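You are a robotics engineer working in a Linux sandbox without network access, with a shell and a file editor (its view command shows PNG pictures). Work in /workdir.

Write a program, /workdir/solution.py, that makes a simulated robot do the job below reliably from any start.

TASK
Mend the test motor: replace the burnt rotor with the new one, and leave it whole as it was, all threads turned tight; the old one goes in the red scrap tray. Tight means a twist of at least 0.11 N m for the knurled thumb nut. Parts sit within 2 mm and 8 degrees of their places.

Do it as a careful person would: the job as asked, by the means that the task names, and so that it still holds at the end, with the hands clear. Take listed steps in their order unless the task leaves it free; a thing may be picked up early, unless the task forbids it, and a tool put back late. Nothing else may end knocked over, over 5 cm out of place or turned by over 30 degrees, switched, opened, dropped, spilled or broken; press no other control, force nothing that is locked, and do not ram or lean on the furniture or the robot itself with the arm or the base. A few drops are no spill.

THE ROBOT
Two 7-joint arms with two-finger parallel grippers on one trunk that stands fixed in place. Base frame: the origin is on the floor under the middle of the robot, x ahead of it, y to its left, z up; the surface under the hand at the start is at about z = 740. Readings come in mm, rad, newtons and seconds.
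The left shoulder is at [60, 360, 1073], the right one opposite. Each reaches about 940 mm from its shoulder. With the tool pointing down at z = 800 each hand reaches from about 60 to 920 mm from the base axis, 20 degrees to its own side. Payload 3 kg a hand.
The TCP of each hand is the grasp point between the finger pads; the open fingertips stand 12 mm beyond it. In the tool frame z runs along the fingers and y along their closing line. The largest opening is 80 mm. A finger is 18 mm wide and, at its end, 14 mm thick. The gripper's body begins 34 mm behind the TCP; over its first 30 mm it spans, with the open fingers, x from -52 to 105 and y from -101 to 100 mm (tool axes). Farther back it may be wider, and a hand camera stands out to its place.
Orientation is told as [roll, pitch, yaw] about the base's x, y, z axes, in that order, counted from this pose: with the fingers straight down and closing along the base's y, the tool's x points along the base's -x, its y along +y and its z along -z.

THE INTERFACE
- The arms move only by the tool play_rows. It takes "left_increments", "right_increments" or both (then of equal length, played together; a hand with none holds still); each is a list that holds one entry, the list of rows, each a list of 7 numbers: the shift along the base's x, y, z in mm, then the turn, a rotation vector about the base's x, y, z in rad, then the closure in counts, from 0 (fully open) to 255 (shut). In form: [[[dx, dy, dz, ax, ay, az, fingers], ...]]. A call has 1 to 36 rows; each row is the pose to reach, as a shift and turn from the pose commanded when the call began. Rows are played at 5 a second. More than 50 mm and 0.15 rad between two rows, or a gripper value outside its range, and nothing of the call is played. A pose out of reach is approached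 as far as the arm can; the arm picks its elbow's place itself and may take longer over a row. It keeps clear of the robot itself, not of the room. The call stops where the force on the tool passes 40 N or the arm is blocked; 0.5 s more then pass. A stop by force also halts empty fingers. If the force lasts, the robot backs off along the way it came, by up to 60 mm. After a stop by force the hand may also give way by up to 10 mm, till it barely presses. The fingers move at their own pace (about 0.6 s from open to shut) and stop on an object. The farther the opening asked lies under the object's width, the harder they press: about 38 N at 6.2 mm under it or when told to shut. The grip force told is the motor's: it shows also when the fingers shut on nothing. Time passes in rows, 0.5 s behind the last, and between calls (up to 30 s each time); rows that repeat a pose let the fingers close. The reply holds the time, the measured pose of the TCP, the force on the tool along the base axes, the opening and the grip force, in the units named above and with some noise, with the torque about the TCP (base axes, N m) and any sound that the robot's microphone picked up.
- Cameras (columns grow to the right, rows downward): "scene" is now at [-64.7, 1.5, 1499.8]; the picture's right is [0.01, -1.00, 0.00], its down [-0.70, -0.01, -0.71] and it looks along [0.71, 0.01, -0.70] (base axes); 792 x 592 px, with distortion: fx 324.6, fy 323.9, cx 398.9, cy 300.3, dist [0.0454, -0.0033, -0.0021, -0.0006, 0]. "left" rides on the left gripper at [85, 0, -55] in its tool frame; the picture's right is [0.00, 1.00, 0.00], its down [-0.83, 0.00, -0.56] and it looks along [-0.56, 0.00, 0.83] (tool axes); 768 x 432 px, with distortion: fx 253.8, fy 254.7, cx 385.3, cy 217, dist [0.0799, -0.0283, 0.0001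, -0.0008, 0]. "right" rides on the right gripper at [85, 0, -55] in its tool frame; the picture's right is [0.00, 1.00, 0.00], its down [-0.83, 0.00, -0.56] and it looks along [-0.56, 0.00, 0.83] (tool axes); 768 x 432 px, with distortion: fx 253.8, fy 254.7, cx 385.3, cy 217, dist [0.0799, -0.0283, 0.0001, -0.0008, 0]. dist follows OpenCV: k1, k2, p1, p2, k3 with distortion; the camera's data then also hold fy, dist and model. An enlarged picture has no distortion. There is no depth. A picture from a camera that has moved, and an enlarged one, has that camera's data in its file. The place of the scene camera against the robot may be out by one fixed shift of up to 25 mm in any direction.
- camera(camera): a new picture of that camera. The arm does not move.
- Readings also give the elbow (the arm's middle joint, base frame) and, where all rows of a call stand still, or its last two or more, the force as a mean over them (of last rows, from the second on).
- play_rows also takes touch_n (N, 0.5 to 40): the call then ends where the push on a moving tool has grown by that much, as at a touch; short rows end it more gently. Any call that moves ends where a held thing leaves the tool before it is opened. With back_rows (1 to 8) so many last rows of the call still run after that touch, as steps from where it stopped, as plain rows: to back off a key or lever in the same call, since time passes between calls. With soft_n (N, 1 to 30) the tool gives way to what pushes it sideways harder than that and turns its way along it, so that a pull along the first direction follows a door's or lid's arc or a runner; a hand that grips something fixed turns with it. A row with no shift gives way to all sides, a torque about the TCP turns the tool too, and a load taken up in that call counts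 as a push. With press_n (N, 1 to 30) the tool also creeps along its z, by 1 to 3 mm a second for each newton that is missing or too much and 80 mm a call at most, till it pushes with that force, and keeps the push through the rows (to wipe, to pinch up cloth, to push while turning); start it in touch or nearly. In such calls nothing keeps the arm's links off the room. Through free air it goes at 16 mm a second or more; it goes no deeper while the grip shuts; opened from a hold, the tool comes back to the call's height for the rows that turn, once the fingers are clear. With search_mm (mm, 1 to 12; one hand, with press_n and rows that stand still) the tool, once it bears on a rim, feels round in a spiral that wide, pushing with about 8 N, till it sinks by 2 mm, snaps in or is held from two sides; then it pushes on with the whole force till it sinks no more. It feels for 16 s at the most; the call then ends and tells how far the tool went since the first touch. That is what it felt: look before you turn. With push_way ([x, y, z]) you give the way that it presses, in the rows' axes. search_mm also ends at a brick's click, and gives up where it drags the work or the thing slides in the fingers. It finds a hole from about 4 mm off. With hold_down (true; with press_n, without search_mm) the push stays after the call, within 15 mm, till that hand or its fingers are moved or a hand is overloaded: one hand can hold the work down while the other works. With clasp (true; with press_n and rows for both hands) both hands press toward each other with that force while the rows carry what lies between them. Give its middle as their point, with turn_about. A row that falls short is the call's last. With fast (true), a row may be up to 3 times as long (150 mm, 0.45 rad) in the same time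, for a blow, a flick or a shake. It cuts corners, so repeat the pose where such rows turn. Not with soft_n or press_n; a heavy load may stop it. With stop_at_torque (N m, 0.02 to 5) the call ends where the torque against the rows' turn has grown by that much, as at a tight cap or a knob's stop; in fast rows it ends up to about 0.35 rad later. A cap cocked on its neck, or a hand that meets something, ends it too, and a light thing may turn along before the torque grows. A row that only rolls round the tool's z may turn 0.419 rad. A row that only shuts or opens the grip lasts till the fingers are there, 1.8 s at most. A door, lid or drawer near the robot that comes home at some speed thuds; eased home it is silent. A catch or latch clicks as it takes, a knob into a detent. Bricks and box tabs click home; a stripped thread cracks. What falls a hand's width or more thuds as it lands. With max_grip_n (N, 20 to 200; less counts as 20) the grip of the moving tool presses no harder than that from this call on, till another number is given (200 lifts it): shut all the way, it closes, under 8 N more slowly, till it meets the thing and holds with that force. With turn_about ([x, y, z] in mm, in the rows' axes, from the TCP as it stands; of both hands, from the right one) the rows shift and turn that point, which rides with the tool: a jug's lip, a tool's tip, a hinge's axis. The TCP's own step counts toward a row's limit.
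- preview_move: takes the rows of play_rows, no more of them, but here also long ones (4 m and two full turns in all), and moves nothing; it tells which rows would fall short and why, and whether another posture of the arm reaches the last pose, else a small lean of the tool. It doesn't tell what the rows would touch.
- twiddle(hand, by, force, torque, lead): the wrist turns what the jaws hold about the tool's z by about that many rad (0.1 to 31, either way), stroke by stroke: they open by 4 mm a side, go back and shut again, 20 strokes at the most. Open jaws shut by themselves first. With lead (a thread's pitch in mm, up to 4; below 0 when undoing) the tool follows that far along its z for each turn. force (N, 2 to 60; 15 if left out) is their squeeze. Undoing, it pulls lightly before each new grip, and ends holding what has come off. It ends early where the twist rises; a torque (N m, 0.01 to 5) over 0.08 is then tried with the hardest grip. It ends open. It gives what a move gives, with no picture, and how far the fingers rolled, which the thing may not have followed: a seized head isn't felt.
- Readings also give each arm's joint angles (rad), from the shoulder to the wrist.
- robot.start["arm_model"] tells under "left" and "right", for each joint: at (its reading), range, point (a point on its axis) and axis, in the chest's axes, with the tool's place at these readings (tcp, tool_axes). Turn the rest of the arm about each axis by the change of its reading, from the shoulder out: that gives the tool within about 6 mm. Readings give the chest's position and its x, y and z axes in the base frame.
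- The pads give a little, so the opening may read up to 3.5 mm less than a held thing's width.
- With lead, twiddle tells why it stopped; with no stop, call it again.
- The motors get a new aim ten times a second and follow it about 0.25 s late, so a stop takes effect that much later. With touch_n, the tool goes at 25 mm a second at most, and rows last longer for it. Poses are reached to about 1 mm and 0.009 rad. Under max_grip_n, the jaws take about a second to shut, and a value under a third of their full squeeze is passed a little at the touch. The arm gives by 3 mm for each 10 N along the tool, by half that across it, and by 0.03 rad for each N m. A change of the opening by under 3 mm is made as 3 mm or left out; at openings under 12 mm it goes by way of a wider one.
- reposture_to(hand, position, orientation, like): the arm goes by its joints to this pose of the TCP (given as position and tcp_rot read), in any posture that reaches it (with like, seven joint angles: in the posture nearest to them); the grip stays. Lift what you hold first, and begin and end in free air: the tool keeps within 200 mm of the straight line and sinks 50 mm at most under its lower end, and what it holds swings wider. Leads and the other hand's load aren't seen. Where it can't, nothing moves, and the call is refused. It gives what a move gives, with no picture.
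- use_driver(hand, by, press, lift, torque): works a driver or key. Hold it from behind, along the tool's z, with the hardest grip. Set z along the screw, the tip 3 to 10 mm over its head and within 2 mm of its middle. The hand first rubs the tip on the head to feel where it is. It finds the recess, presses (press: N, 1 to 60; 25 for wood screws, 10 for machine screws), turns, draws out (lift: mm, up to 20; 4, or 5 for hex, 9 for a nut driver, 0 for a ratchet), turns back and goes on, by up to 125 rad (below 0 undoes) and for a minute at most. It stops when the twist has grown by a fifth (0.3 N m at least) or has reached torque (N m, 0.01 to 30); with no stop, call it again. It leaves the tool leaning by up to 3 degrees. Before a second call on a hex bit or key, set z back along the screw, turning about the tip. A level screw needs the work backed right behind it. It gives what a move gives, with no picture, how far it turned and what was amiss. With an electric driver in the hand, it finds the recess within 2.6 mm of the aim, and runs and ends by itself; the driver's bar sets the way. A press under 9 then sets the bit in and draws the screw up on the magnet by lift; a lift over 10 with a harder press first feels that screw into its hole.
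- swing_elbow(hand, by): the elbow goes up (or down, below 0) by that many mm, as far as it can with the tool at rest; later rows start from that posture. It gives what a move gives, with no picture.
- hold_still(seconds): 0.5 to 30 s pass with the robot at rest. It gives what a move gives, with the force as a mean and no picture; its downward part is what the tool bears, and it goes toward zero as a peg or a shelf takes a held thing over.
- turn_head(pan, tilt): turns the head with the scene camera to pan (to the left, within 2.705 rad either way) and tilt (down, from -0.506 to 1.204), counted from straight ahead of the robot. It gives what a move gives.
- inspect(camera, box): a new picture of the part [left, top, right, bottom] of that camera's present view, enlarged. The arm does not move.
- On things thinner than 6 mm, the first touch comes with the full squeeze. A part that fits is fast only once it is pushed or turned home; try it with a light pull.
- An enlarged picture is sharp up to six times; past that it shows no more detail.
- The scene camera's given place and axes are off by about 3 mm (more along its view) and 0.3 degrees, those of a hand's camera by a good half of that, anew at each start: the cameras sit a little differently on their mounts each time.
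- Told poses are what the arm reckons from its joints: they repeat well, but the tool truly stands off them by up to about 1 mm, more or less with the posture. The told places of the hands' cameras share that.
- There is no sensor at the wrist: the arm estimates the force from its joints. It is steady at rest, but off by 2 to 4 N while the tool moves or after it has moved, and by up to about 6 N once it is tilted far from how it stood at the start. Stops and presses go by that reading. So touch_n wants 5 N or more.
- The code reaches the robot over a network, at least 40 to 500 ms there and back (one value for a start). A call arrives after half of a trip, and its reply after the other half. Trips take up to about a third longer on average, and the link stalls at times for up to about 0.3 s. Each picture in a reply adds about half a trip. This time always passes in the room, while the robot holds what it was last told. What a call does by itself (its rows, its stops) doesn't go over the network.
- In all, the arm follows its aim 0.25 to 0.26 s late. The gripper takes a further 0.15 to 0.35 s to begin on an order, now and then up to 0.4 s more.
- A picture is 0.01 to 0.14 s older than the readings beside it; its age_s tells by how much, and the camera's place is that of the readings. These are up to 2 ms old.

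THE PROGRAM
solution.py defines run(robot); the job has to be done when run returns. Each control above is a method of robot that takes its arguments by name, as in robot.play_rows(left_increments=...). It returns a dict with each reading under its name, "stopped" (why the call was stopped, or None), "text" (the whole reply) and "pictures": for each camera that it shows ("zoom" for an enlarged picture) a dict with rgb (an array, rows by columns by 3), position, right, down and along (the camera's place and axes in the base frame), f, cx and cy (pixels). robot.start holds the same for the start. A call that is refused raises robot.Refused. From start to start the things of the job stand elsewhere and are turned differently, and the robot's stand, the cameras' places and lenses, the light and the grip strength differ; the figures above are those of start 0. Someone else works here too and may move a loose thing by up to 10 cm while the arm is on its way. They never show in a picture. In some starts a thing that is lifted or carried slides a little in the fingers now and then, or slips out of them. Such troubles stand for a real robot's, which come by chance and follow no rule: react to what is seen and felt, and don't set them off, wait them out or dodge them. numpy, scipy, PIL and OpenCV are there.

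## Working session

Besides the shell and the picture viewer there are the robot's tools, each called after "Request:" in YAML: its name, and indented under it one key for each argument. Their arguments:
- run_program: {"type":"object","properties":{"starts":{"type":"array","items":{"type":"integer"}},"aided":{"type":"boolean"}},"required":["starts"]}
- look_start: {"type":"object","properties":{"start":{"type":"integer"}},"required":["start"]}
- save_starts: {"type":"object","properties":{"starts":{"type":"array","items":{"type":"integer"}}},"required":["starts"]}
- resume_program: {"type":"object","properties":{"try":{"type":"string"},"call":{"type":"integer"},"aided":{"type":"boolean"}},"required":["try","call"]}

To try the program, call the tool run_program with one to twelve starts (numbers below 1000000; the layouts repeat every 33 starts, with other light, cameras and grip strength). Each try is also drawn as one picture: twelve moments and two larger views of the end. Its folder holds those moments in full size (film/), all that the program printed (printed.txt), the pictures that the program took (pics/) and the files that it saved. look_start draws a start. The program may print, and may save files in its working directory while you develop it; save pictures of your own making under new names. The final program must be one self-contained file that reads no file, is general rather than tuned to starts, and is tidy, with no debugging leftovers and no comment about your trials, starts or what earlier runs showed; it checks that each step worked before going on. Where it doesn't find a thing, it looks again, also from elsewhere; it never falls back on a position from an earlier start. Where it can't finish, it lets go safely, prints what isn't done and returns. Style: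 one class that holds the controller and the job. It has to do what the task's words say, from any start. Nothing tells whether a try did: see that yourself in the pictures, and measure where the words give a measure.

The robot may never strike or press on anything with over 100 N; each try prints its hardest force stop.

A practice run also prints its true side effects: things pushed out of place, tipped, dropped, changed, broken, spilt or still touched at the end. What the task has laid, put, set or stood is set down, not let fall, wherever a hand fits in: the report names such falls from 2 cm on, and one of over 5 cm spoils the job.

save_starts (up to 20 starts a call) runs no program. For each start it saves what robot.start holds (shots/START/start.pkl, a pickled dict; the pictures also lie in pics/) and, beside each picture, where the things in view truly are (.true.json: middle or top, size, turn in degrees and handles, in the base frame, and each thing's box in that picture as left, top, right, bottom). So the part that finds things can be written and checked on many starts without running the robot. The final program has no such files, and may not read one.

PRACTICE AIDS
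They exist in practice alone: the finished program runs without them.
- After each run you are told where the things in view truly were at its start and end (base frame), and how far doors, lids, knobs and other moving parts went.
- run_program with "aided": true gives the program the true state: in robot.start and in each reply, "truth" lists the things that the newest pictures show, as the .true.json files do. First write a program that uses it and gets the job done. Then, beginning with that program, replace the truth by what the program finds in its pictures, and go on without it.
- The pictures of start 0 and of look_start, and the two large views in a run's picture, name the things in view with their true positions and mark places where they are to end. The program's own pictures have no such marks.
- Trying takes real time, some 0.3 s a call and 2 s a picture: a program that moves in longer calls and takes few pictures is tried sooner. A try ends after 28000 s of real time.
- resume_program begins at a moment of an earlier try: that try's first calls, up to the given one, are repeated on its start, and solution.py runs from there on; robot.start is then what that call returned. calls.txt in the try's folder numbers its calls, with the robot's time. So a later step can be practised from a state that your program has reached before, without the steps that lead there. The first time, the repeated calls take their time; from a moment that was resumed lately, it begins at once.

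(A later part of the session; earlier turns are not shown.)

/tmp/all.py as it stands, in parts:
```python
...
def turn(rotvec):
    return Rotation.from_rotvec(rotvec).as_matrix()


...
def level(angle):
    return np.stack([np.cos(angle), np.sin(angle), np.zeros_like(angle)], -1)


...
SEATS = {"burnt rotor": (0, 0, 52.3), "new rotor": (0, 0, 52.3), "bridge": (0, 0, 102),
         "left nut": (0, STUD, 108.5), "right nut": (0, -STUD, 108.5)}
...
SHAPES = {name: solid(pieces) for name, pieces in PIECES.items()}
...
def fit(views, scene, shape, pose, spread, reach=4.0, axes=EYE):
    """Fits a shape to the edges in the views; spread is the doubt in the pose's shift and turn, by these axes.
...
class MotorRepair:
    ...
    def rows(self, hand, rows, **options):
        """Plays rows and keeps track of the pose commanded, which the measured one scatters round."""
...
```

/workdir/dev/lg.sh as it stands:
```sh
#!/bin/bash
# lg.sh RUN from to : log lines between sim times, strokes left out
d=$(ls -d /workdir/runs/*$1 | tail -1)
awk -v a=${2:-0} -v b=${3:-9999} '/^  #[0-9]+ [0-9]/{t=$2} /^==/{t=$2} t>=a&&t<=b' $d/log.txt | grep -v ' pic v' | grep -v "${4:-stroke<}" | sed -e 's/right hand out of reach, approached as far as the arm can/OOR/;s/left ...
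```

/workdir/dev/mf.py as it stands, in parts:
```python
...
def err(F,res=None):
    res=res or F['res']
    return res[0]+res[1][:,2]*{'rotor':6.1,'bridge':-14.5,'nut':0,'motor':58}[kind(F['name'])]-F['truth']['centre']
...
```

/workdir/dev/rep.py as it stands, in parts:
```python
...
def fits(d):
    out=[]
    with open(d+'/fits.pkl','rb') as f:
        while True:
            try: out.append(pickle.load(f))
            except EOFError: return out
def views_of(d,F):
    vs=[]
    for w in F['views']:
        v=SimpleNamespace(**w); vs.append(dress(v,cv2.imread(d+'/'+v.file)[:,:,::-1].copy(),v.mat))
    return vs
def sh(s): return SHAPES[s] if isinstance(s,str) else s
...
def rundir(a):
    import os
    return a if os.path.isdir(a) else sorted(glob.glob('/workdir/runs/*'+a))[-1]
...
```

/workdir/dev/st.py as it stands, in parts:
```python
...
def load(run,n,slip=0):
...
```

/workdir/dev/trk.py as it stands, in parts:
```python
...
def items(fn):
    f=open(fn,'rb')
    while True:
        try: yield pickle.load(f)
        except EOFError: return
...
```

```bash
cd /workdir/dev; cat /tmp/fs1.txt | grep -v '^==' | grep -v mended | cut -c1-160 | grep -v 'has slipped' | head -80; W=200 ./lg.sh 036_start140 365 460 | grep -v 'spot '
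```

```text
    0 OK sim 588 cpu 11 pics 41 slips 0 worst (0.3, 'right nut', 536.8)
    1 OK sim 620 cpu 10 pics 40 slips 0 worst (0.4, 'left nut', 454.8)
   !! touch right holder -1.4 [ 757.7 -126.9  761.2] holding new rotor
    2 OK sim 584 cpu 11 pics 41 slips 0 worst (-1.4, 'holder', 241.0)
   ** slipped bridge [ 877.5 -216.7  772. ] [0. 0. 1.]
   ** slipped burnt rotor [651.6 147.8 754.1] [1. 0. 0.]
   ** slipped new rotor [645.  109.1 754.1] [1. 0. 0.]
    3 OK sim 734 cpu 22 pics 56 slips 3 worst (0.2, 'right nut', 686.2)
    4 OK sim 586 cpu 10 pics 41 slips 0 worst (0.2, 'right nut', 108.8)
   ** slipped burnt rotor [662.7 415.6 754.1] [1. 0. 0.]
    5 OK sim 625 cpu 15 pics 44 slips 1 worst (0.4, 'right nut', 604.2)
    6 OK sim 622 cpu 13 pics 41 slips 0 worst (0.1, 'left nut', 441.6)
    7 OK sim 606 cpu 10 pics 40 slips 0 worst (-0.0, 'right nut', 492.3)
    8 OK sim 608 cpu 12 pics 40 slips 0 worst (0.2, 'right nut', 494.0)
    9 OK sim 580 cpu 12 pics 41 slips 0 worst (0.2, 'right nut', 528.9)
    10 OK sim 612 cpu 11 pics 40 slips 0 worst (-0.2, 'right nut', 563.7)
    11 OK sim 592 cpu 14 pics 40 slips 0 worst (0.5, 'right nut', 541.1)
    12 OK sim 568 cpu 10 pics 37 slips 0 worst (0.1, 'left nut', 21.4)
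    13 OK sim 590 cpu 23 pics 41 slips 0 worst (0.2, 'left nut', 448.2)
    14 OK sim 614 cpu 14 pics 41 slips 0 worst (0.2, 'left nut', 434.0)
    15 OK sim 614 cpu 15 pics 40 slips 0 worst (-0.1, 'motor', 296.5)
    16 OK sim 625 cpu 11 pics 41 slips 0 worst (0.2, 'right nut', 565.4)
    17 OK sim 588 cpu 20 pics 41 slips 0 worst (0.4, 'right nut', 537.4)
   ** slipped bridge [688.6  18.8 772. ] [0. 0. 1.]
    18 OK sim 655 cpu 29 pics 48 slips 1 worst (0.2, 'left nut', 510.9)
    19 OK sim 616 cpu 16 pics 40 slips 0 worst (0.1, 'left nut', 436.0)
    20 OK sim 603 cpu 20 pics 41 slips 0 worst (0.2, 'right nut', 551.1)
    21 OK sim 583 cpu 22 pics 40 slips 0 worst (0.5, 'left nut', 441.5)
    22 OK sim 608 cpu 15 pics 41 slips 0 worst (0.0, 'right nut', 494.8)
    23 OK sim 586 cpu 9 pics 40 slips 0 worst (0.3, 'left nut', 443.1)
   ** slipped right nut [694.2 -25.3 746.5] [ 0.  0. -1.]
    24 OK sim 698 cpu 20 pics 50 slips 1 worst (-0.1, 'left nut', 378.3)
    25 OK sim 573 cpu 9 pics 37 slips 0 worst (0.4, 'right nut', 522.0)
    26 OK sim 590 cpu 9 pics 40 slips 0 worst (0.2, 'left nut', 407.1)
    27 OK sim 585 cpu 10 pics 40 slips 0 worst (0.0, 'right nut', 533.7)
    28 OK sim 567 cpu 9 pics 37 slips 0 worst (0.4, 'right nut', 515.8)
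    29 OK sim 589 cpu 9 pics 40 slips 0 worst (0.2, 'left nut', 407.1)
    30 OK sim 584 cpu 12 pics 41 slips 0 worst (0.1, 'holder', 240.7)
    31 OK sim 605 cpu 13 pics 40 slips 0 worst (-0.1, 'right nut', 491.1)
   reposture right
    32 OK sim 663 cpu 25 pics 44 slips 0 worst (0.2, 'new rotor', 266.3)
 #147 365.5 feel<install r 8 [718.3,22.5,839.5] [-0.007,-0.736,1.442] F [-1.4,1.5,-0.5] w 12.6 42.9 0.389 -1.721 
 #148 366.8 jaws<release r 1 [718.7,22.4,839.9] [-0.007,-0.736,1.442] F [-1.4,1.6,0.7] w 25.5 0.1 0.389 -1.719 
 #149 368.4 release<install r 4 [714.0,-10.6,876.6] [-0.005,-0.736,1.44] F [0.9,3.1,-0.1] w 25.5 0.0 0.374 -1.749 
 fit113 see_motor motor q 0.49 at [719.8 29.7 740.3] z [ 0. -0. 1.] moved [0.4 0.1 0.3] [0. 0. 0.] ERR [-0.2 -0.3 0.3] tilt 0
 fit114 see_motor motor q 0.51 at [720. 31. 739.9] z [ 0. -0. 1.] moved [ 0.6 -1.6 -0.1] [ 0. -0. 0.] ERR [ 0. 1. -0.1] tilt 0
 fit115 see_motor motor q 0.50 at [719.7 28.5 740.5] z [0. 0. 1.] moved [0.3 1.9 0.5] [-0. 0. 0.] ERR [-0.3 -1.5 0.5] tilt 0
 fit116 look new rotor q 0.64 at [719.9 29.6 792.8] z [ 0. -0. 1.] moved [ 0.1 -0. 0.2] [ 0. 0.01 -0. ] ERR [-0.1 -0.4 0.9] tilt 0
== 368.4 install bridge cpu 26
 pick right bridge cost 0.0 [0. 0. 0.] [ 0. 0. -1.]
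 #151 370.1 travel<approach r swing_elbow [713.8,-10.7,876.9] [-0.005,-0.736,1.44] F [0.5,3.2,0.2] w 25.5 0.1 0.374 -1.749 ['OOR: row 1']
 #152 373.1 travel<approach r 10 [810.0,-240.6,821.8] [0.0,0.0,1.573] F [-1.2,2.9,-0.2] w 35.7 0.1 -0.124 -1.471 
 fit117 look bridge q 0.75 at [ 810.6 -240.2 772.3] z [-0. -0.01 1. ] moved [0.6 0.2 0.4] [ 0.01 -0. -0. ] ERR [0.6 1.9 0.8] tilt 0
 #154 374.5 pick<pick r 1 [810.3,-240.1,803.2] [-0.002,0.0,1.573] F [0.0,1.7,0.8] w 35.7 0.0 -0.119 -1.471 
 #155 376.7 feel<pick r 7 [810.0,-240.0,771.8] [0.0,0.0,1.573] F [-0.2,2.1,0.0] w 35.7 0.0 -0.145 -1.485 
 #156 378.1 jaws<shut r 1 [810.2,-240.1,772.0] [0.0,0.0,1.573] F [-1.8,2.6,0.2] w 23.5 43.0 -0.145 -1.485 
 #157 379.6 pick<pick r 4 [810.7,-240.0,802.5] [0.0,0.0,1.573] F [0.0,1.1,-2.0] w 23.5 43.0 -0.145 -1.484 
 #158 383.8 travel<approach r 17 [719.5,30.1,887.1] [0.0,-0.002,1.573] F [0.0,2.2,-1.6] w 23.5 42.8 -0.099 -1.079 
 #159 384.8 line_up<enter r 1 [719.7,29.9,887.3] [0.0,-0.002,1.573] F [-0.1,2.1,-1.5] w 23.5 42.8 -0.101 -1.079 
 fit118 see_load bridge q 0.45 at [719.7 29.5 883.7] z [-0. 0.07 1. ] moved [ 0.1 -0.2 -3.6] [-0.07 -0. -0.01] ERR [-0.3 8.5 0.2] tilt 2
 fit119 see_motor motor q 0.66 at [719.8 30.4 740.3] z [0. 0. 1.] moved [0. 0.8 0.3] [-0. 0. 0.] ERR [-0.2 0.4 0.3] tilt 0
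 fit120 see_motor motor q 0.68 at [719.8 30.7 740.2] z [ 0. -0. 1.] moved [ 0. -1.9 0.2] [0. 0. 0.] ERR [-0.2 0.7 0.2] tilt 0
 fit121 see_motor motor q 0.63 at [719.8 30. 740.4] z [0. 0. 1.] moved [-0. 3.3 0.4] [-0. 0. 0.] ERR [-0.2 -0. 0.4] tilt 0
 #161 386.7 line_up<enter r 2 [720.7,33.4,876.0] [-0.004,-0.059,1.581] F [-1.5,5.2,12.1] w 23.5 43.0 -0.07 -1.114 
 fit122 see_load bridge q 0.41 at [720.6 31.9 870.3] z [-0.01 0.22 0.98] moved [-0.1 -0.8 -0.8] [-0.21 -0. -0. ] ERR [-0.3 7.8 -2.9] tilt 15
 fit123 see_motor motor q 0.71 at [719.9 29.8 740.3] z [ 0. -0. 1.] moved [ 0.1 -0.7 0.3] [0. 0. 0.] ERR [-0.1 0.8 0.3] tilt 1
 fit124 see_motor motor q 0.67 at [719.8 31.2 740.2] z [ 0. -0. 1.] moved [ 0. -2.2 0.2] [0. 0. 0.] ERR [-0.2 2.2 0.2] tilt 1
 fit125 see_motor motor q 0.70 at [719.9 29.5 740.4] z [0. 0. 1.] moved [0.1 2. 0.4] [-0. 0. -0.] ERR [-0.1 0.5 0.4] tilt 1
 #163 388.6 line_up<enter r 2 [720.5,31.1,871.3] [-0.009,-0.291,1.585] F [-1.1,8.5,19.1] w 23.5 42.9 0.063 -1.279 
 #164 390.3 feel<enter r 3 [721.1,33.3,870.4] [-0.007,-0.289,1.587] F [-1.7,2.8,1.5] w 23.5 42.8 0.066 -1.274 ["stopped in row 3 (right hand): the force on the tool changed by as much as was asked; th
 #165 391.2 enter<install r 1 [720.9,32.9,876.9] [-0.005,-0.289,1.585] F [0.3,1.9,-1.8] w 23.5 43.4 0.068 -1.271 
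 #166 392.4 line_up<enter r 2 [720.3,30.3,892.6] [0.002,-0.281,1.583] F [-0.5,2.5,-0.4] w 23.5 43.2 0.063 -1.258 
 fit126 see_load bridge q 0.19 at [720.4 29.5 886.2] z [ 0. -0.12 0.99] moved [ 0. -0.1 -1.7] [0.12 0. 0. ] ERR [ 0.3 13.3 -7.2] tilt 22
!! TROUBLE the bridge has shifted in the fingers
 #168 397.3 travel<approach r 16 [840.7,-210.5,807.6] [0.0,-0.281,1.578] F [-1.5,2.6,-0.4] w 23.5 42.8 0.066 -1.576 
 fit127 see_load bridge q 0.12 at [ 840.4 -210.9 801.9] z [ 0. -0.12 0.99] moved [ 0. -0. -0.3] [ 0.12 0. -0. ] ERR [ 0.4 12.8 -5.5] tilt 22
 #170 398.9 set_down<put_aside r 2 [839.9,-210.5,788.2] [0.0,-0.281,1.576] F [0.5,1.7,-1.0] w 23.5 43.0 0.07 -1.581 
 #171 401.0 feel<set_down r 5 [841.2,-210.2,779.2] [0.002,-0.279,1.576] F [-1.0,1.1,1.1] w 23.5 43.6 0.072 -1.58 ["stopped in row 5 (right hand): the force on the tool changed by as much as was asked;
 #172 402.4 jaws<release r 1 [840.1,-210.6,779.1] [0.002,-0.279,1.576] F [-1.0,1.8,1.7] w 36.4 0.1 0.072 -1.581 
 #173 403.9 release<set_down r 4 [840.4,-223.7,826.5] [0.002,-0.279,1.576] F [0.1,1.0,-1.3] w 36.4 0.1 0.073 -1.585 
 fit128 look bridge q 0.42 at [ 839.3 -212.1 772.1] z [ 0. -0. 1.] moved [-0.7 -2.1 0.1] [0. 0. 0.01] ERR [ 0.3 18.9 0.6] tilt 0
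== 403.9 install bridge cpu 28
 pick right bridge cost 0.0 [0. 0. 0.] [ 0. 0. -1.]
 #175 406.1 travel<approach r 4 [839.3,-212.0,822.5] [0.0,0.0,1.583] F [-0.5,2.1,-0.4] w 36.4 0.0 -0.07 -1.419 
 fit129 look bridge q 0.44 at [ 839.6 -216.2 772.2] z [0. 0. 1.] moved [ 0.3 -4.1 0. ] [-0. 0. -0.] ERR [ 0.6 14.8 0.7] tilt 0
 #177 407.7 pick<pick r 1 [839.3,-216.2,802.2] [-0.002,-0.002,1.574] F [-0.6,3.0,0.1] w 36.4 0.2 -0.068 -1.415 
 #178 409.8 feel<pick r 7 [839.3,-216.5,771.5] [-0.002,0.0,1.574] F [0.1,3.5,-0.1] w 36.4 0.2 -0.065 -1.414 
 #179 411.2 jaws<shut r 1 [839.4,-216.5,771.9] [-0.002,-0.002,1.574] F [0.1,2.7,0.4] w 23.5 42.8 -0.065 -1.414 
 #180 412.7 pick<pick r 4 [839.6,-216.5,802.3] [-0.002,-0.002,1.574] F [-1.0,1.1,-2.0] w 23.5 42.8 -0.063 -1.414 
 #181 416.7 travel<approach r 16 [719.3,29.4,886.7] [-0.002,-0.003,1.573] F [-1.1,1.3,-0.9] w 23.5 43.3 -0.038 -1.056 
 #182 417.7 line_up<enter r 1 [719.5,29.3,887.0] [-0.002,-0.003,1.573] F [-1.0,1.3,-0.9] w 23.5 43.2 -0.038 -1.056 
 fit130 see_load bridge q 0.42 at [719.7 28.4 886.4] z [-0. 0.07 1. ] moved [ 0. -0.6 -1.1] [-0.07 -0. -0. ] ERR [ 0.8 12.4 -1.1] tilt 0
 fit131 see_motor motor q 0.65 at [720. 30.1 740.2] z [ 0. -0. 1.] moved [0.1 0.3 0.2] [ 0. 0. -0.] ERR [0. 1.1 0.2] tilt 0
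 fit132 see_motor motor q 0.65 at [720. 30.4 740.1] z [ 0. -0. 1.] moved [ 0.2 -2.4 0.1] [ 0. 0. -0.] ERR [0. 1.4 0.1] tilt 0
 fit133 see_motor motor q 0.64 at [720. 29.7 740.3] z [-0. 0. 1.] moved [0.1 3. 0.3] [-0. -0. -0.] ERR [0. 0.7 0.3] tilt 0
 #184 419.8 line_up<enter r 3 [721.0,33.0,870.9] [-0.005,-0.065,1.574] F [-0.8,5.1,10.9] w 23.5 43.2 -0.009 -1.086 
 fit134 see_load bridge q 0.30 at [721.2 31.9 868.5] z [-0. 0.2 0.98] moved [ 0. -0.1 -1.1] [-0.19 -0. -0. ] ERR [ 0.3 12. -5.7] tilt 15
!! TROUBLE the bridge has shifted in the fingers
 #186 424.7 travel<approach r 16 [839.3,-211.7,795.8] [0.003,-0.082,1.578] F [-1.0,1.4,-0.7] w 23.5 43.0 0.007 -1.447 
 fit135 see_load bridge q 0.31 at [ 839.2 -212.6 793.8] z [0.01 0.2 0.98] moved [-0. -0.1 -0.9] [-0.21 0. 0. ] ERR [ 0.2 12.5 -5.4] tilt 14
 #188 426.3 set_down<put_aside r 2 [840.1,-210.4,786.3] [0.002,-0.285,1.571] F [-0.7,1.7,-0.3] w 23.5 42.6 0.066 -1.58 
 #189 428.1 feel<set_down r 5 [840.0,-209.5,772.3] [0.002,-0.282,1.571] F [-0.8,2.2,-0.2] w 23.5 43.1 0.068 -1.58 
 #190 429.4 jaws<release r 1 [840.0,-209.6,772.2] [0.002,-0.285,1.571] F [-1.0,2.1,-0.1] w 35.4 0.0 0.068 -1.58 
 #191 431.0 release<set_down r 4 [839.7,-223.7,819.6] [0.002,-0.285,1.571] F [-2.4,2.2,-1.6] w 35.4 0.2 0.07 -1.587 
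 fit136 look bridge q 0.59 at [ 839.8 -214.4 771.2] z [0. 0.08 1. ] moved [-0.2 -4.4 -0.8] [-0.08 0. 0.01] ERR [ 0.7 8.5 -0.2] tilt 0
== 431.0 install bridge cpu 29
 pick right bridge cost 0.0 [0. 0. 0.] [ 0. 0. -1.]
 #193 433.4 travel<approach r 5 [839.8,-213.7,821.6] [-0.004,0.003,1.574] F [-1.2,0.6,-0.4] w 35.4 0.1 -0.079 -1.414 
 fit137 look bridge q 0.71 at [ 839.8 -220.9 771.6] z [0. 0.02 1. ] moved [ 0. -6.5 0.3] [-0.02 0. -0. ] ERR [0.7 2.8 0.1] tilt 0
 pick right bridge cost 0.0 [0. 0. 0.] [ 0. 0. -1.]
 #195 435.3 travel<approach r 3 [839.4,-221.0,821.2] [-0.002,0.003,1.574] F [-0.3,2.5,0.1] w 35.4 0.2 -0.079 -1.422 
 fit138 look bridge q 0.76 at [ 839.8 -222.9 772. ] z [-0. -0.01 1. ] moved [ 0. -2. 0.4] [ 0.01 -0. -0. ] ERR [0.8 1.3 0.5] tilt 0
 #197 436.9 pick<pick r 1 [839.4,-222.6,802.2] [-0.002,0.003,1.574] F [-1.2,2.8,-1.9] w 35.4 0.1 -0.075 -1.424 
 #198 439.0 feel<pick r 7 [839.7,-222.9,772.1] [-0.002,0.003,1.574] F [-1.0,1.8,-0.5] w 35.4 0.0 -0.072 -1.422 
 #199 440.4 jaws<shut r 1 [839.7,-222.9,771.9] [-0.002,0.003,1.574] F [-0.6,2.2,0.0] w 23.5 42.9 -0.072 -1.422 
 #200 442.0 pick<pick r 4 [839.8,-223.4,801.4] [-0.002,0.003,1.574] F [-2.0,1.2,-0.9] w 23.5 42.7 -0.07 -1.422 
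 #201 446.2 travel<approach r 17 [720.3,30.1,887.2] [-0.002,0.002,1.573] F [-0.9,2.3,-0.6] w 23.8 43.0 -0.042 -1.054 
 #202 447.1 line_up<enter r 1 [720.3,29.9,887.0] [-0.002,0.002,1.573] F [-0.9,2.3,-0.5] w 23.8 43.3 -0.042 -1.054 
 fit139 see_load bridge q 0.75 at [720.3 29.4 888.6] z [-0. -0. 1.] moved [-0.1 0.1 1.5] [ 0.01 0. -0. ] ERR [0.3 0.5 1.1] tilt 0
 fit140 see_motor motor q 0.79 at [720. 30.3 740.3] z [-0. 0. 1.] moved [-0.1 0.2 0.3] [-0. -0. -0.] ERR [-0. 0.3 0.3] tilt 0
 fit141 see_motor motor q 0.77 at [719.9 30.7 740.3] z [-0. 0. 1.] moved [-0.1 -2.3 0.3] [-0. -0. 0.] ERR [-0.1 0.7 0.3] tilt 0
 fit142 see_motor motor q 0.78 at [719.9 30. 740.4] z [-0. 0. 1.] moved [-0.1 2.9 0.4] [-0. -0. -0.] ERR [-0.1 0. 0.4] tilt 0
 #204 449.2 line_up<enter r 3 [720.4,29.9,861.2] [-0.002,0.002,1.573] F [-1.7,2.3,0.4] w 23.8 42.9 -0.038 -1.054 
 fit143 see_load bridge q 0.72 at [720.6 29.4 862.7] z [-0. -0.01 1. ] moved [-0. -0.2 0.1] [ 0. -0. 0.] ERR [0.6 0.5 1.2] tilt 0
 fit144 see_motor motor q 0.78 at [720.3 30.7 740.5] z [0. 0. 1.] moved [0.3 0.4 0.5] [-0. 0. -0.] ERR [0.3 0.7 0.5] tilt 0
 fit145 see_motor motor q 0.76 at [720.2 31. 740.4] z [-0. -0. 1.] moved [ 0.3 -2.3 0.4] [ 0. -0. 0.] ERR [0.2 1. 0.4] tilt 0
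 fit146 see_motor motor q 0.77 at [720.3 30.5 740.6] z [0. 0. 1.] moved [0.3 3.2 0.6] [-0. 0. -0.] ERR [0.3 0.5 0.6] tilt 0
 #206 450.9 line_up<enter r 1 [720.3,31.1,860.0] [0.002,0.009,1.574] F [-0.5,1.3,-1.5] w 23.8 42.7 -0.04 -1.051 
 #207 452.1 feel<enter r 2 [720.5,30.9,856.4] [0.002,0.009,1.574] F [-1.4,2.7,0.2] w 23.8 43.4 -0.038 -1.051 
 #208 454.8 feel<enter r 10 [720.5,30.9,847.3] [0.002,0.007,1.574] F [-1.4,2.2,0.3] w 23.8 43.3 -0.038 -1.051 
 #209 457.6 press<install r 10 [721.0,31.2,841.3] [0.0,0.003,1.572] F [-1.7,1.6,7.2] w 23.8 43.4 -0.035 -1.051 
 #210 459.1 jaws<release r 1 [721.0,31.1,841.4] [0.0,0.003,1.572] F [-0.5,2.9,0.9] w 35.7 0.1 -0.035 -1.051 
```

```bash
cd /workdir/dev; cat rep.py | cut -c1-240; echo; cat mf4.py | cut -c1-240; ls /workdir/runs | wc -l; du -sh /workdir/runs; df -h /workdir | tail -1
```

```text
"""replay of logged fits.  rep.py RUNDIR n n n  -> /tmp/a.png"""
import sys; sys.path.insert(0,'/workdir/dev')
from off import *
def fits(d):
    out=[]
    with open(d+'/fits.pkl','rb') as f:
        while True:
            try: out.append(pickle.load(f))
            except EOFError: return out
def views_of(d,F):
    vs=[]
    for w in F['views']:
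        v=SimpleNamespace(**w); vs.append(dress(v,cv2.imread(d+'/'+v.file)[:,:,::-1].copy(),v.mat))
    return vs
def sh(s): return SHAPES[s] if isinstance(s,str) else s
def scene_of(F): return [(sh(s),p,R) for s,p,R in F['scene']]
def show(d,F,res=None,k=0):
    v=views_of(d,F)[k]; im=draw(v,[(sh(F['shape']),*(res or F['res']))]+v.own[:1]*0)
    cv2.putText(im,'%d %s %s %.2f'%(F['n'],F['who'],F['name'],F['q']),(5,15),0,.5,(0,255,255),1); return im
def rundir(a):
    import os
    return a if os.path.isdir(a) else sorted(glob.glob('/workdir/runs/*'+a))[-1]
if __name__=='__main__':
    d=rundir(sys.argv[1]); Fs={F['n']:F for F in fits(d)}
    ims=[show(d,Fs[int(a.split(':')[0])],k=int((a+':0').split(':')[1])) for a in sys.argv[2:]]
    ims=[im[:, max(0,(im.shape[1]-768)//2):][:, :768] for im in ims]
    sheet(ims,2 if len(ims)>1 else 1)

from mf3 import *
def motor_pieces(r):
    return PIECES['base']+FRAME+disc(DARK,32,70,r)+STATOR[1:]
def see(v,nob,shape,old,margin):
    g=np.append(old[0][:2],TABLE),turn(swing(old[1][:,2],UP))@old[1]
    res=[fit(v,nob,shape,(g[0]+g[1][:,1]*s,g[1]),(2,2,1,.001,.001,.01)) for s in (0,3,-3)]
    return max(enumerate(res),key=lambda r:r[1][1]+margin*(r[0]==0))
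VAR={'r25 m.04':(25,.04),'r24.7 m.04':(24.7,.04)}
G=collections.defaultdict(list); last=None
for d,F,load in cases(sys.argv[1:]):
    if d!=last: cur={k:F['pose'] for k in VAR}; last=d; nb=0
    v=F['views'][0]; tool=v['tool']; back=unit((v['place']-F['res'][0])*[1,1,0]); side=np.cross(UP,back)
    if load and kind(load['name'])=='bridge': nb=1
    if nb and not (load and kind(load['name'])=='bridge'): continue
    vs=views_of(d,F); sc=scene_of(F); nob=[x for x,(s,_,_) in zip(sc,F['scene']) if s!='base']; seated=seated_of(F)
    for name,(r,m) in VAR.items():
        i,(res,q)=see(vs,nob,solid(motor_pieces(r)+seated),cur[name],m)
        if q>.25: cur[name]=res
        if load and load['truth']:
            key=(kind(load['name']), 'hi' if tool[0][2]>(920 if kind(load['name'])=='rotor' else 875) else 'lo')
            e=err(F,res)-err(load); G[key+(name,)].append([e@back,e@side,e[2],q,i>0])
for k in sorted(G):
    a=np.array(G[k]); print(str(k).ljust(36),len(a),'mean',a.mean(0).round(2),'sd',a.std(0).round(2),'range',np.sort(a[:,0])[[0,1,-2,-1]].round(1))
131
5.7G	/workdir/runs
/dev/vda        252G  7.4G   74G  10% /
```

```bash
cd /workdir/runs; cat 03[1356]_start*/log.txt | grep -E '^  fit[0-9]+ (see_load|look|<genexpr>) ' | python3 -c "
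import sys,re,collections,numpy as np
D=collections.defaultdict(list)
for l in sys.stdin:
    m=re.match(r'\s+fit\d+ (\S+) (.*?) q (\S+) .*ERR \[(.*?)\]',l)
    if m: D[m[1],m[2].split()[-1]].append((float(m[3]),np.linalg.norm(np.array(m[4].split(),float))))
for k,v in D.items():
    v=np.array(v); print(k,len(v),'q pct',np.percentile(v[:,0],[1,5,25,50,75]).round(2),'err pct',np.percentile(v[:,1],[50,75,95,99]).round(1), 'n>3:',(v[:,1]>3).sum(), 'q of those',np.sort(v[v[:,1]>3,0])[-12:])
"
```

```text
('look', 'nut') 467 q pct [0.56 0.61 0.74 0.81 0.85] err pct [1.2 1.6 2.2 2.9] n>3: 4 q of those [0.   0.   0.01 0.11]
('see_load', 'nut') 276 q pct [0.33 0.52 0.73 0.8  0.88] err pct [1.1 1.5 2.4 3. ] n>3: 3 q of those [0.21 0.62 0.78]
('look', 'bridge') 193 q pct [0.13 0.73 0.76 0.83 0.89] err pct [ 1.   1.5  2.6 23.3] n>3: 7 q of those [0.02 0.08 0.13 0.42 0.44 0.59 0.93]
('see_load', 'bridge') 145 q pct [0.24 0.49 0.7  0.76 0.82] err pct [ 1.2  1.5  5.7 13.8] n>3: 11 q of those [0.12 0.19 0.3  0.31 0.41 0.42 0.45 0.49 0.57 0.63 0.67]
('look', 'rotor') 348 q pct [0.07 0.25 0.59 0.64 0.69] err pct [ 1.1  1.5  4.7 24.1] n>3: 22 q of those [0.15 0.15 0.16 0.17 0.18 0.19 0.2  0.25 0.26 0.33 0.63 0.72]
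('see_load', 'rotor') 230 q pct [0.17 0.47 0.67 0.74 0.79] err pct [1.2 1.6 3.7 7.9] n>3: 14 q of those [0.16 0.18 0.27 0.32 0.33 0.35 0.36 0.51 0.51 0.51 0.58 0.7 ]
```

```bash
cd /workdir/dev; cat off.py | cut -c1-200; grep -n "def err" -A6 mf*.py | cut -c1-200 | head -20; python - <<'E'
import sys; sys.path.insert(0,'.')
from rep import *
F=fits(rundir('036_start140'))[117]; print({k:(type(v).__name__) for k,v in F.items()}); print(F['truth'], F['who'])
E
```

```text
"""offline helpers"""
import sys,glob,numpy as np,cv2,pickle,time
sys.path.insert(0,'/workdir/dev'); import viz
src=''.join(open(f).read() for f in sorted(glob.glob('/workdir/dev/src/*.py')))
open('/tmp/all.py','w').write(src); exec(compile(src,'/tmp/all.py','exec'))
np.set_printoptions(precision=2,suppress=True,linewidth=200)
STARTS=[0,2,5,9,10,13,14,20,21,25,29,31]
def dress(v,rgb,mat=None):
    v.raw=rgb; v.rgb=cv2.GaussianBlur(rgb.astype(np.float32),(0,0),0.8); v.mat=mat_tones(v) if mat is None else mat; v.shares=colour_shares(v.rgb,v.mat); return v
def draw(view,scene,up=1,col=(0,255,0),im=None):
    if im is None: im=cv2.resize(view.raw[:,:,::-1],None,fx=up,fy=up,interpolation=cv2.INTER_CUBIC)
    for sh,p,R in scene:
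        if sh.radius>1000: continue
        P,_=outline(view,sh,p,R,np.linalg.norm(p-view.place)/view.focal[0]*3/up)
        px,d=project(view,P); ok=(d>5)&(px>0).all(1)&(px<view.size).all(1); P,px,d=P[ok],px[ok],d[ok]
        if not len(P): continue
        dd,_,_=cast(view.place,(P-view.place)/d[:,None],scene)
        for u,v in ((px[dd>d-.3]+.5)*up-.5).round().astype(int):
            if v<im.shape[0] and u<im.shape[1]: im[v,u]=col
    return im
def sheet(ims,cols,out='/tmp/a.png'):
    h=max(i.shape[0] for i in ims); w=max(i.shape[1] for i in ims); S=np.zeros((h*-(-len(ims)//cols),w*cols,3),np.uint8)
    for k,i in enumerate(ims): S[k//cols*h:k//cols*h+i.shape[0],k%cols*w:k%cols*w+i.shape[1]]=i
    cv2.imwrite(out,S)
def pose_of(last,h): return np.array(last[h+'_position']),Rotation.from_euler('xyz',last[h+'_tcp_rot']).as_matrix()@DOWN
mf.py:13:def err(F,res=None):
mf.py-14-    res=res or F['res']
mf.py-15-    return res[0]+res[1][:,2]*{'rotor':6.1,'bridge':-14.5,'nut':0,'motor':58}[kind(F['name'])]-F['truth']['centre']
mf.py-16-if __name__=='__main__':
mf.py-17-    import collections
mf.py-18-    G=collections.defaultdict(list)
mf.py-19-    for d,F,load in cases(['028*','031*','033*']):
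{'n': 'int', 'name': 'str', 'who': 'str', 'views': 'list', 'scene': 'list', 'shape': 'str', 'pose': 'tuple', 'spread': 'tuple', 'reach': 'int', 'axes': 'ndarray', 'res': 'tuple', 'q': 'float64', 'truth': 'dict', 't': 'float'}
{'name': 'bearing bridge', 'centre': [720.0, 20.0, 869.0], 'size': [82.0, 24.0, 35.0], 'yaw': 90.0, 'tilt': 2, 'foot_top_z': [851.0, 887.0]} see_load
```

```bash
cd /workdir/dev; python rep.py 036_start140 118 130 129 139
```

```text
(no output)
```

View /tmp/a.png

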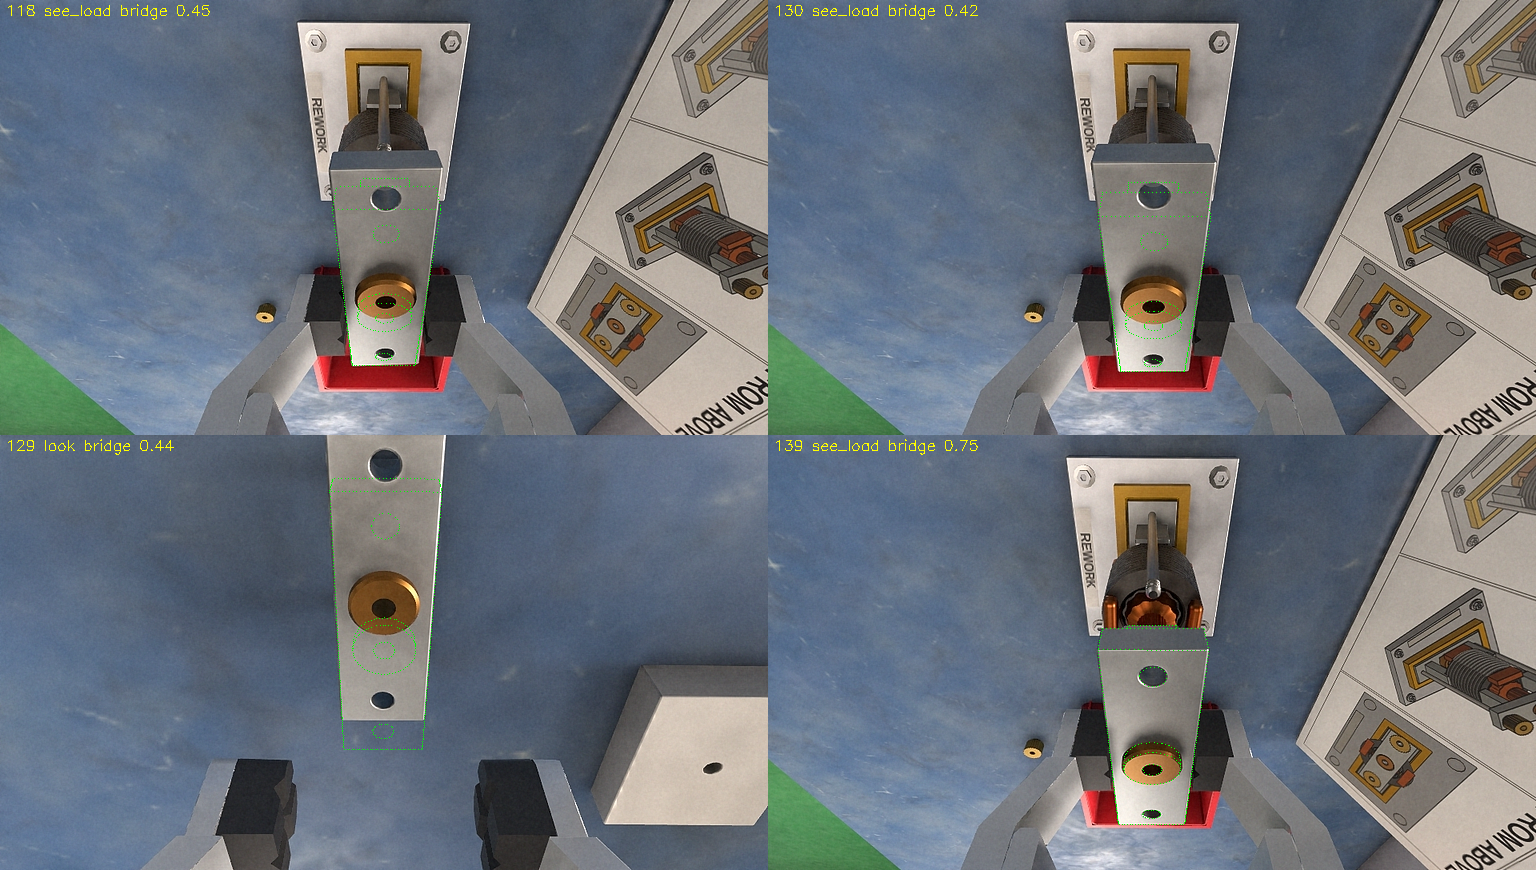

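```bash
cd /workdir/dev; export OMP_NUM_THREADS=1; cat > ms.py <<'E'
"""multi-start test of see_load / look"""
from rep import *
from mf import err
import collections
def starts_load(F):
    p,R=F['pose']; A=F['axes']; tcp=F['views'][0]['tool'][0]
    out=[(p+A@s,R) for s in ((7,0,0),(-7,0,0),(14,0,0),(-14,0,0),(0,0,7),(0,0,-7))]
    out+=[(tcp+turn(A[:,1]*a)@(p-tcp),turn(A[:,1]*a)@R) for a in (.25,-.25)]
    return out
def starts_look(F):
    p,R=F['pose']
    return [(p+level(a)*r,R) for r in (9,) for a in np.arange(6)*np.pi/3]+[(p+level(a)*r,R) for r in (18,) for a in np.arange(6)*np.pi/3+np.pi/6]
who=sys.argv[1]; rows=[]
for d in sorted(sum((glob.glob('/workdir/runs/'+a) for a in sys.argv[2:]),[])):
    for F in fits(d):
        if F['who']!=who or not F['truth'] or F['name'] not in SEATS or F['spread'][0]<.5: continue
        if F['q']>.7 and F['n']%3: continue
        vs=views_of(d,F); sc=[(sh(s),p,R) for s,p,R in F['scene'] if not(isinstance(s,str) and s not in SHAPES)]
        S=[F['pose']]+(starts_load if who=='see_load' else starts_look)(F); t=time.time()
        res=[fit(vs,sc,sh(F['shape']),s,F['spread'],F['reach'],F['axes']) for s in S]
        rows.append((d[-12:],F['n'],F['name'],[q for _,q in res],[err(F,r) for r,_ in res],[r for r,_ in res],F['truth'],(time.time()-t)/len(S)))
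pickle.dump(rows,open('/tmp/ms_%s.pkl'%who,'wb'))
E
(python ms.py look '03[1356]_start*' > /tmp/l1.txt 2>&1 &); time python ms.py see_load '03[1356]_start*'; cat /tmp/l1.txt
```

```text
real	1m48.102s
user	1m45.917s
sys	0m0.514s
```

```bash
cd /workdir/dev; sleep 45; cat > ms2.py <<'E'
import pickle,sys,numpy as np
np.set_printoptions(precision=2,suppress=True,linewidth=200)
for who in ('see_load','look'):
    rows=pickle.load(open('/tmp/ms_%s.pkl'%who,'rb')); print(who,len(rows),'t/fit',np.mean([r[-1] for r in rows]))
    for d,n,name,q,e,res,T,t in rows:
        q=np.array(q); e=np.linalg.norm(e,axis=1); b=np.argmax(q+0.05*(np.arange(len(q))==0))
        if b or e[0]>3: print(' ',d,n,name,'q0 %.2f e0 %.1f'%(q[0],e[0]),'-> #%d q %.2f e %.1f'%(b,q[b],e[b]),'best e %.1f (q %.2f)'%(e.min(),q[e.argmin()]), '  <<< WORSE' if e[b]>e[0]+.7 else '')
E
python ms2.py
```

```text
see_load 347 t/fit 0.03188502593869549
  031_start100 94 right nut q0 0.21 e0 11.9 -> #5 q 0.77 e 1.8 best e 1.8 (q 0.77) 
  031_start100 95 right nut q0 0.69 e0 1.5 -> #5 q 0.81 e 1.5 best e 1.5 (q 0.81) 
  031_start101 112 new rotor q0 0.51 e0 8.0 -> #2 q 0.66 e 1.6 best e 1.6 (q 0.66) 
  031_start103 143 new rotor q0 0.36 e0 4.7 -> #1 q 0.67 e 1.7 best e 1.7 (q 0.67) 
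  031_start104 67 new rotor q0 0.27 e0 4.7 -> #0 q 0.27 e 4.7 best e 3.3 (q 0.25) 
  031_start105 59 bridge q0 0.49 e0 0.6 -> #8 q 0.58 e 3.1 best e 0.6 (q 0.49)   <<< WORSE
  031_start109 66 bridge q0 0.64 e0 0.8 -> #2 q 0.70 e 3.8 best e 0.8 (q 0.64)   <<< WORSE
  031_start110 108 new rotor q0 0.56 e0 1.5 -> #1 q 0.67 e 6.6 best e 1.5 (q 0.56)   <<< WORSE
  033_start112 105 new rotor q0 0.51 e0 3.8 -> #1 q 0.60 e 2.2 best e 2.2 (q 0.60) 
  033_start122 246 new rotor q0 0.66 e0 1.2 -> #5 q 0.72 e 1.8 best e 1.2 (q 0.66) 
  033_start122 388 new rotor q0 0.61 e0 0.6 -> #5 q 0.66 e 1.3 best e 0.6 (q 0.61)   <<< WORSE
  035_start116 177 bridge q0 0.49 e0 6.2 -> #0 q 0.49 e 6.2 best e 5.2 (q 0.43) 
  035_start122 75 left nut q0 0.39 e0 0.9 -> #8 q 0.68 e 1.8 best e 0.9 (q 0.65)   <<< WORSE
  035_start128 163 new rotor q0 0.63 e0 1.0 -> #5 q 0.69 e 1.3 best e 0.8 (q 0.67) 
  035_start130 101 new rotor q0 0.52 e0 2.1 -> #2 q 0.72 e 7.4 best e 2.1 (q 0.52)   <<< WORSE
  036_start134 101 new rotor q0 0.33 e0 6.8 -> #1 q 0.67 e 3.1 best e 3.1 (q 0.67) 
  036_start134 102 new rotor q0 0.18 e0 8.8 -> #0 q 0.18 e 8.8 best e 6.4 (q 0.18) 
  036_start136 138 new rotor q0 0.51 e0 4.4 -> #1 q 0.61 e 2.4 best e 2.4 (q 0.61) 
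  036_start136 139 new rotor q0 0.10 e0 6.2 -> #0 q 0.10 e 6.2 best e 2.8 (q 0.14) 
  036_start136 140 new rotor q0 0.58 e0 3.5 -> #0 q 0.58 e 3.5 best e 1.8 (q 0.61) 
  036_start137 97 new rotor q0 0.32 e0 7.6 -> #1 q 0.45 e 0.7 best e 0.7 (q 0.45) 
  036_start137 98 new rotor q0 0.16 e0 7.6 -> #0 q 0.16 e 7.6 best e 1.3 (q 0.16) 
  036_start137 99 new rotor q0 0.35 e0 6.0 -> #1 q 0.44 e 1.3 best e 1.3 (q 0.44) 
  036_start138 90 bridge q0 0.69 e0 1.5 -> #2 q 0.76 e 3.3 best e 1.5 (q 0.68)   <<< WORSE
  036_start138 142 new rotor q0 0.22 e0 2.4 -> #4 q 0.31 e 11.9 best e 2.4 (q 0.22)   <<< WORSE
  036_start138 186 left nut q0 0.80 e0 1.9 -> #1 q 0.87 e 2.5 best e 1.3 (q 0.83) 
  036_start140 101 new rotor q0 0.22 e0 2.4 -> #7 q 0.34 e 1.8 best e 1.8 (q 0.34) 
  036_start140 102 new rotor q0 0.70 e0 3.7 -> #0 q 0.70 e 3.7 best e 2.7 (q 0.73) 
  036_start140 118 bridge q0 0.45 e0 8.5 -> #1 q 0.75 e 1.6 best e 1.6 (q 0.75) 
  036_start140 122 bridge q0 0.41 e0 8.3 -> #1 q 0.67 e 1.4 best e 1.4 (q 0.67) 
  036_start140 126 bridge q0 0.19 e0 15.1 -> #8 q 0.25 e 17.5 best e 8.3 (q 0.20)   <<< WORSE
  036_start140 127 bridge q0 0.12 e0 13.9 -> #0 q 0.12 e 13.9 best e 7.7 (q 0.07) 
  036_start140 130 bridge q0 0.42 e0 12.4 -> #3 q 0.76 e 1.7 best e 1.7 (q 0.76) 
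  036_start140 134 bridge q0 0.30 e0 13.2 -> #1 q 0.64 e 2.5 best e 2.5 (q 0.64) 
  036_start140 135 bridge q0 0.31 e0 13.6 -> #1 q 0.53 e 3.9 best e 2.2 (q 0.42) 
  036_start141 78 left nut q0 0.61 e0 2.5 -> #7 q 0.66 e 2.5 best e 2.4 (q 0.64) 
  036_start141 90 bridge q0 0.67 e0 3.0 -> #0 q 0.67 e 3.0 best e 2.7 (q 0.46) 
  036_start141 100 new rotor q0 0.48 e0 2.0 -> #1 q 0.57 e 2.7 best e 1.6 (q 0.53) 
  036_start141 101 new rotor q0 0.07 e0 30.5 -> #7 q 0.14 e 33.9 best e 27.9 (q 0.05)   <<< WORSE
  036_start142 73 right nut q0 0.62 e0 3.4 -> #0 q 0.62 e 3.4 best e 2.1 (q 0.63) 
  036_start142 79 bridge q0 0.57 e0 3.5 -> #0 q 0.57 e 3.5 best e 2.1 (q 0.43) 
  036_start142 105 bridge q0 0.63 e0 3.8 -> #0 q 0.63 e 3.8 best e 2.4 (q 0.60) Traceback (most recent call last):
  File "/workdir/dev/ms2.py", line 4, in <module>
    rows=pickle.load(open('/tmp/ms_%s.pkl'%who,'rb')); print(who,len(rows),'t/fit',np.mean([r[-1] for r in rows]))
                     ~~~~^^^^^^^^^^^^^^^^^^^^^^^^^^^
FileNotFoundError: [Errno 2] No such file or directory: '/tmp/ms_look.pkl'
```

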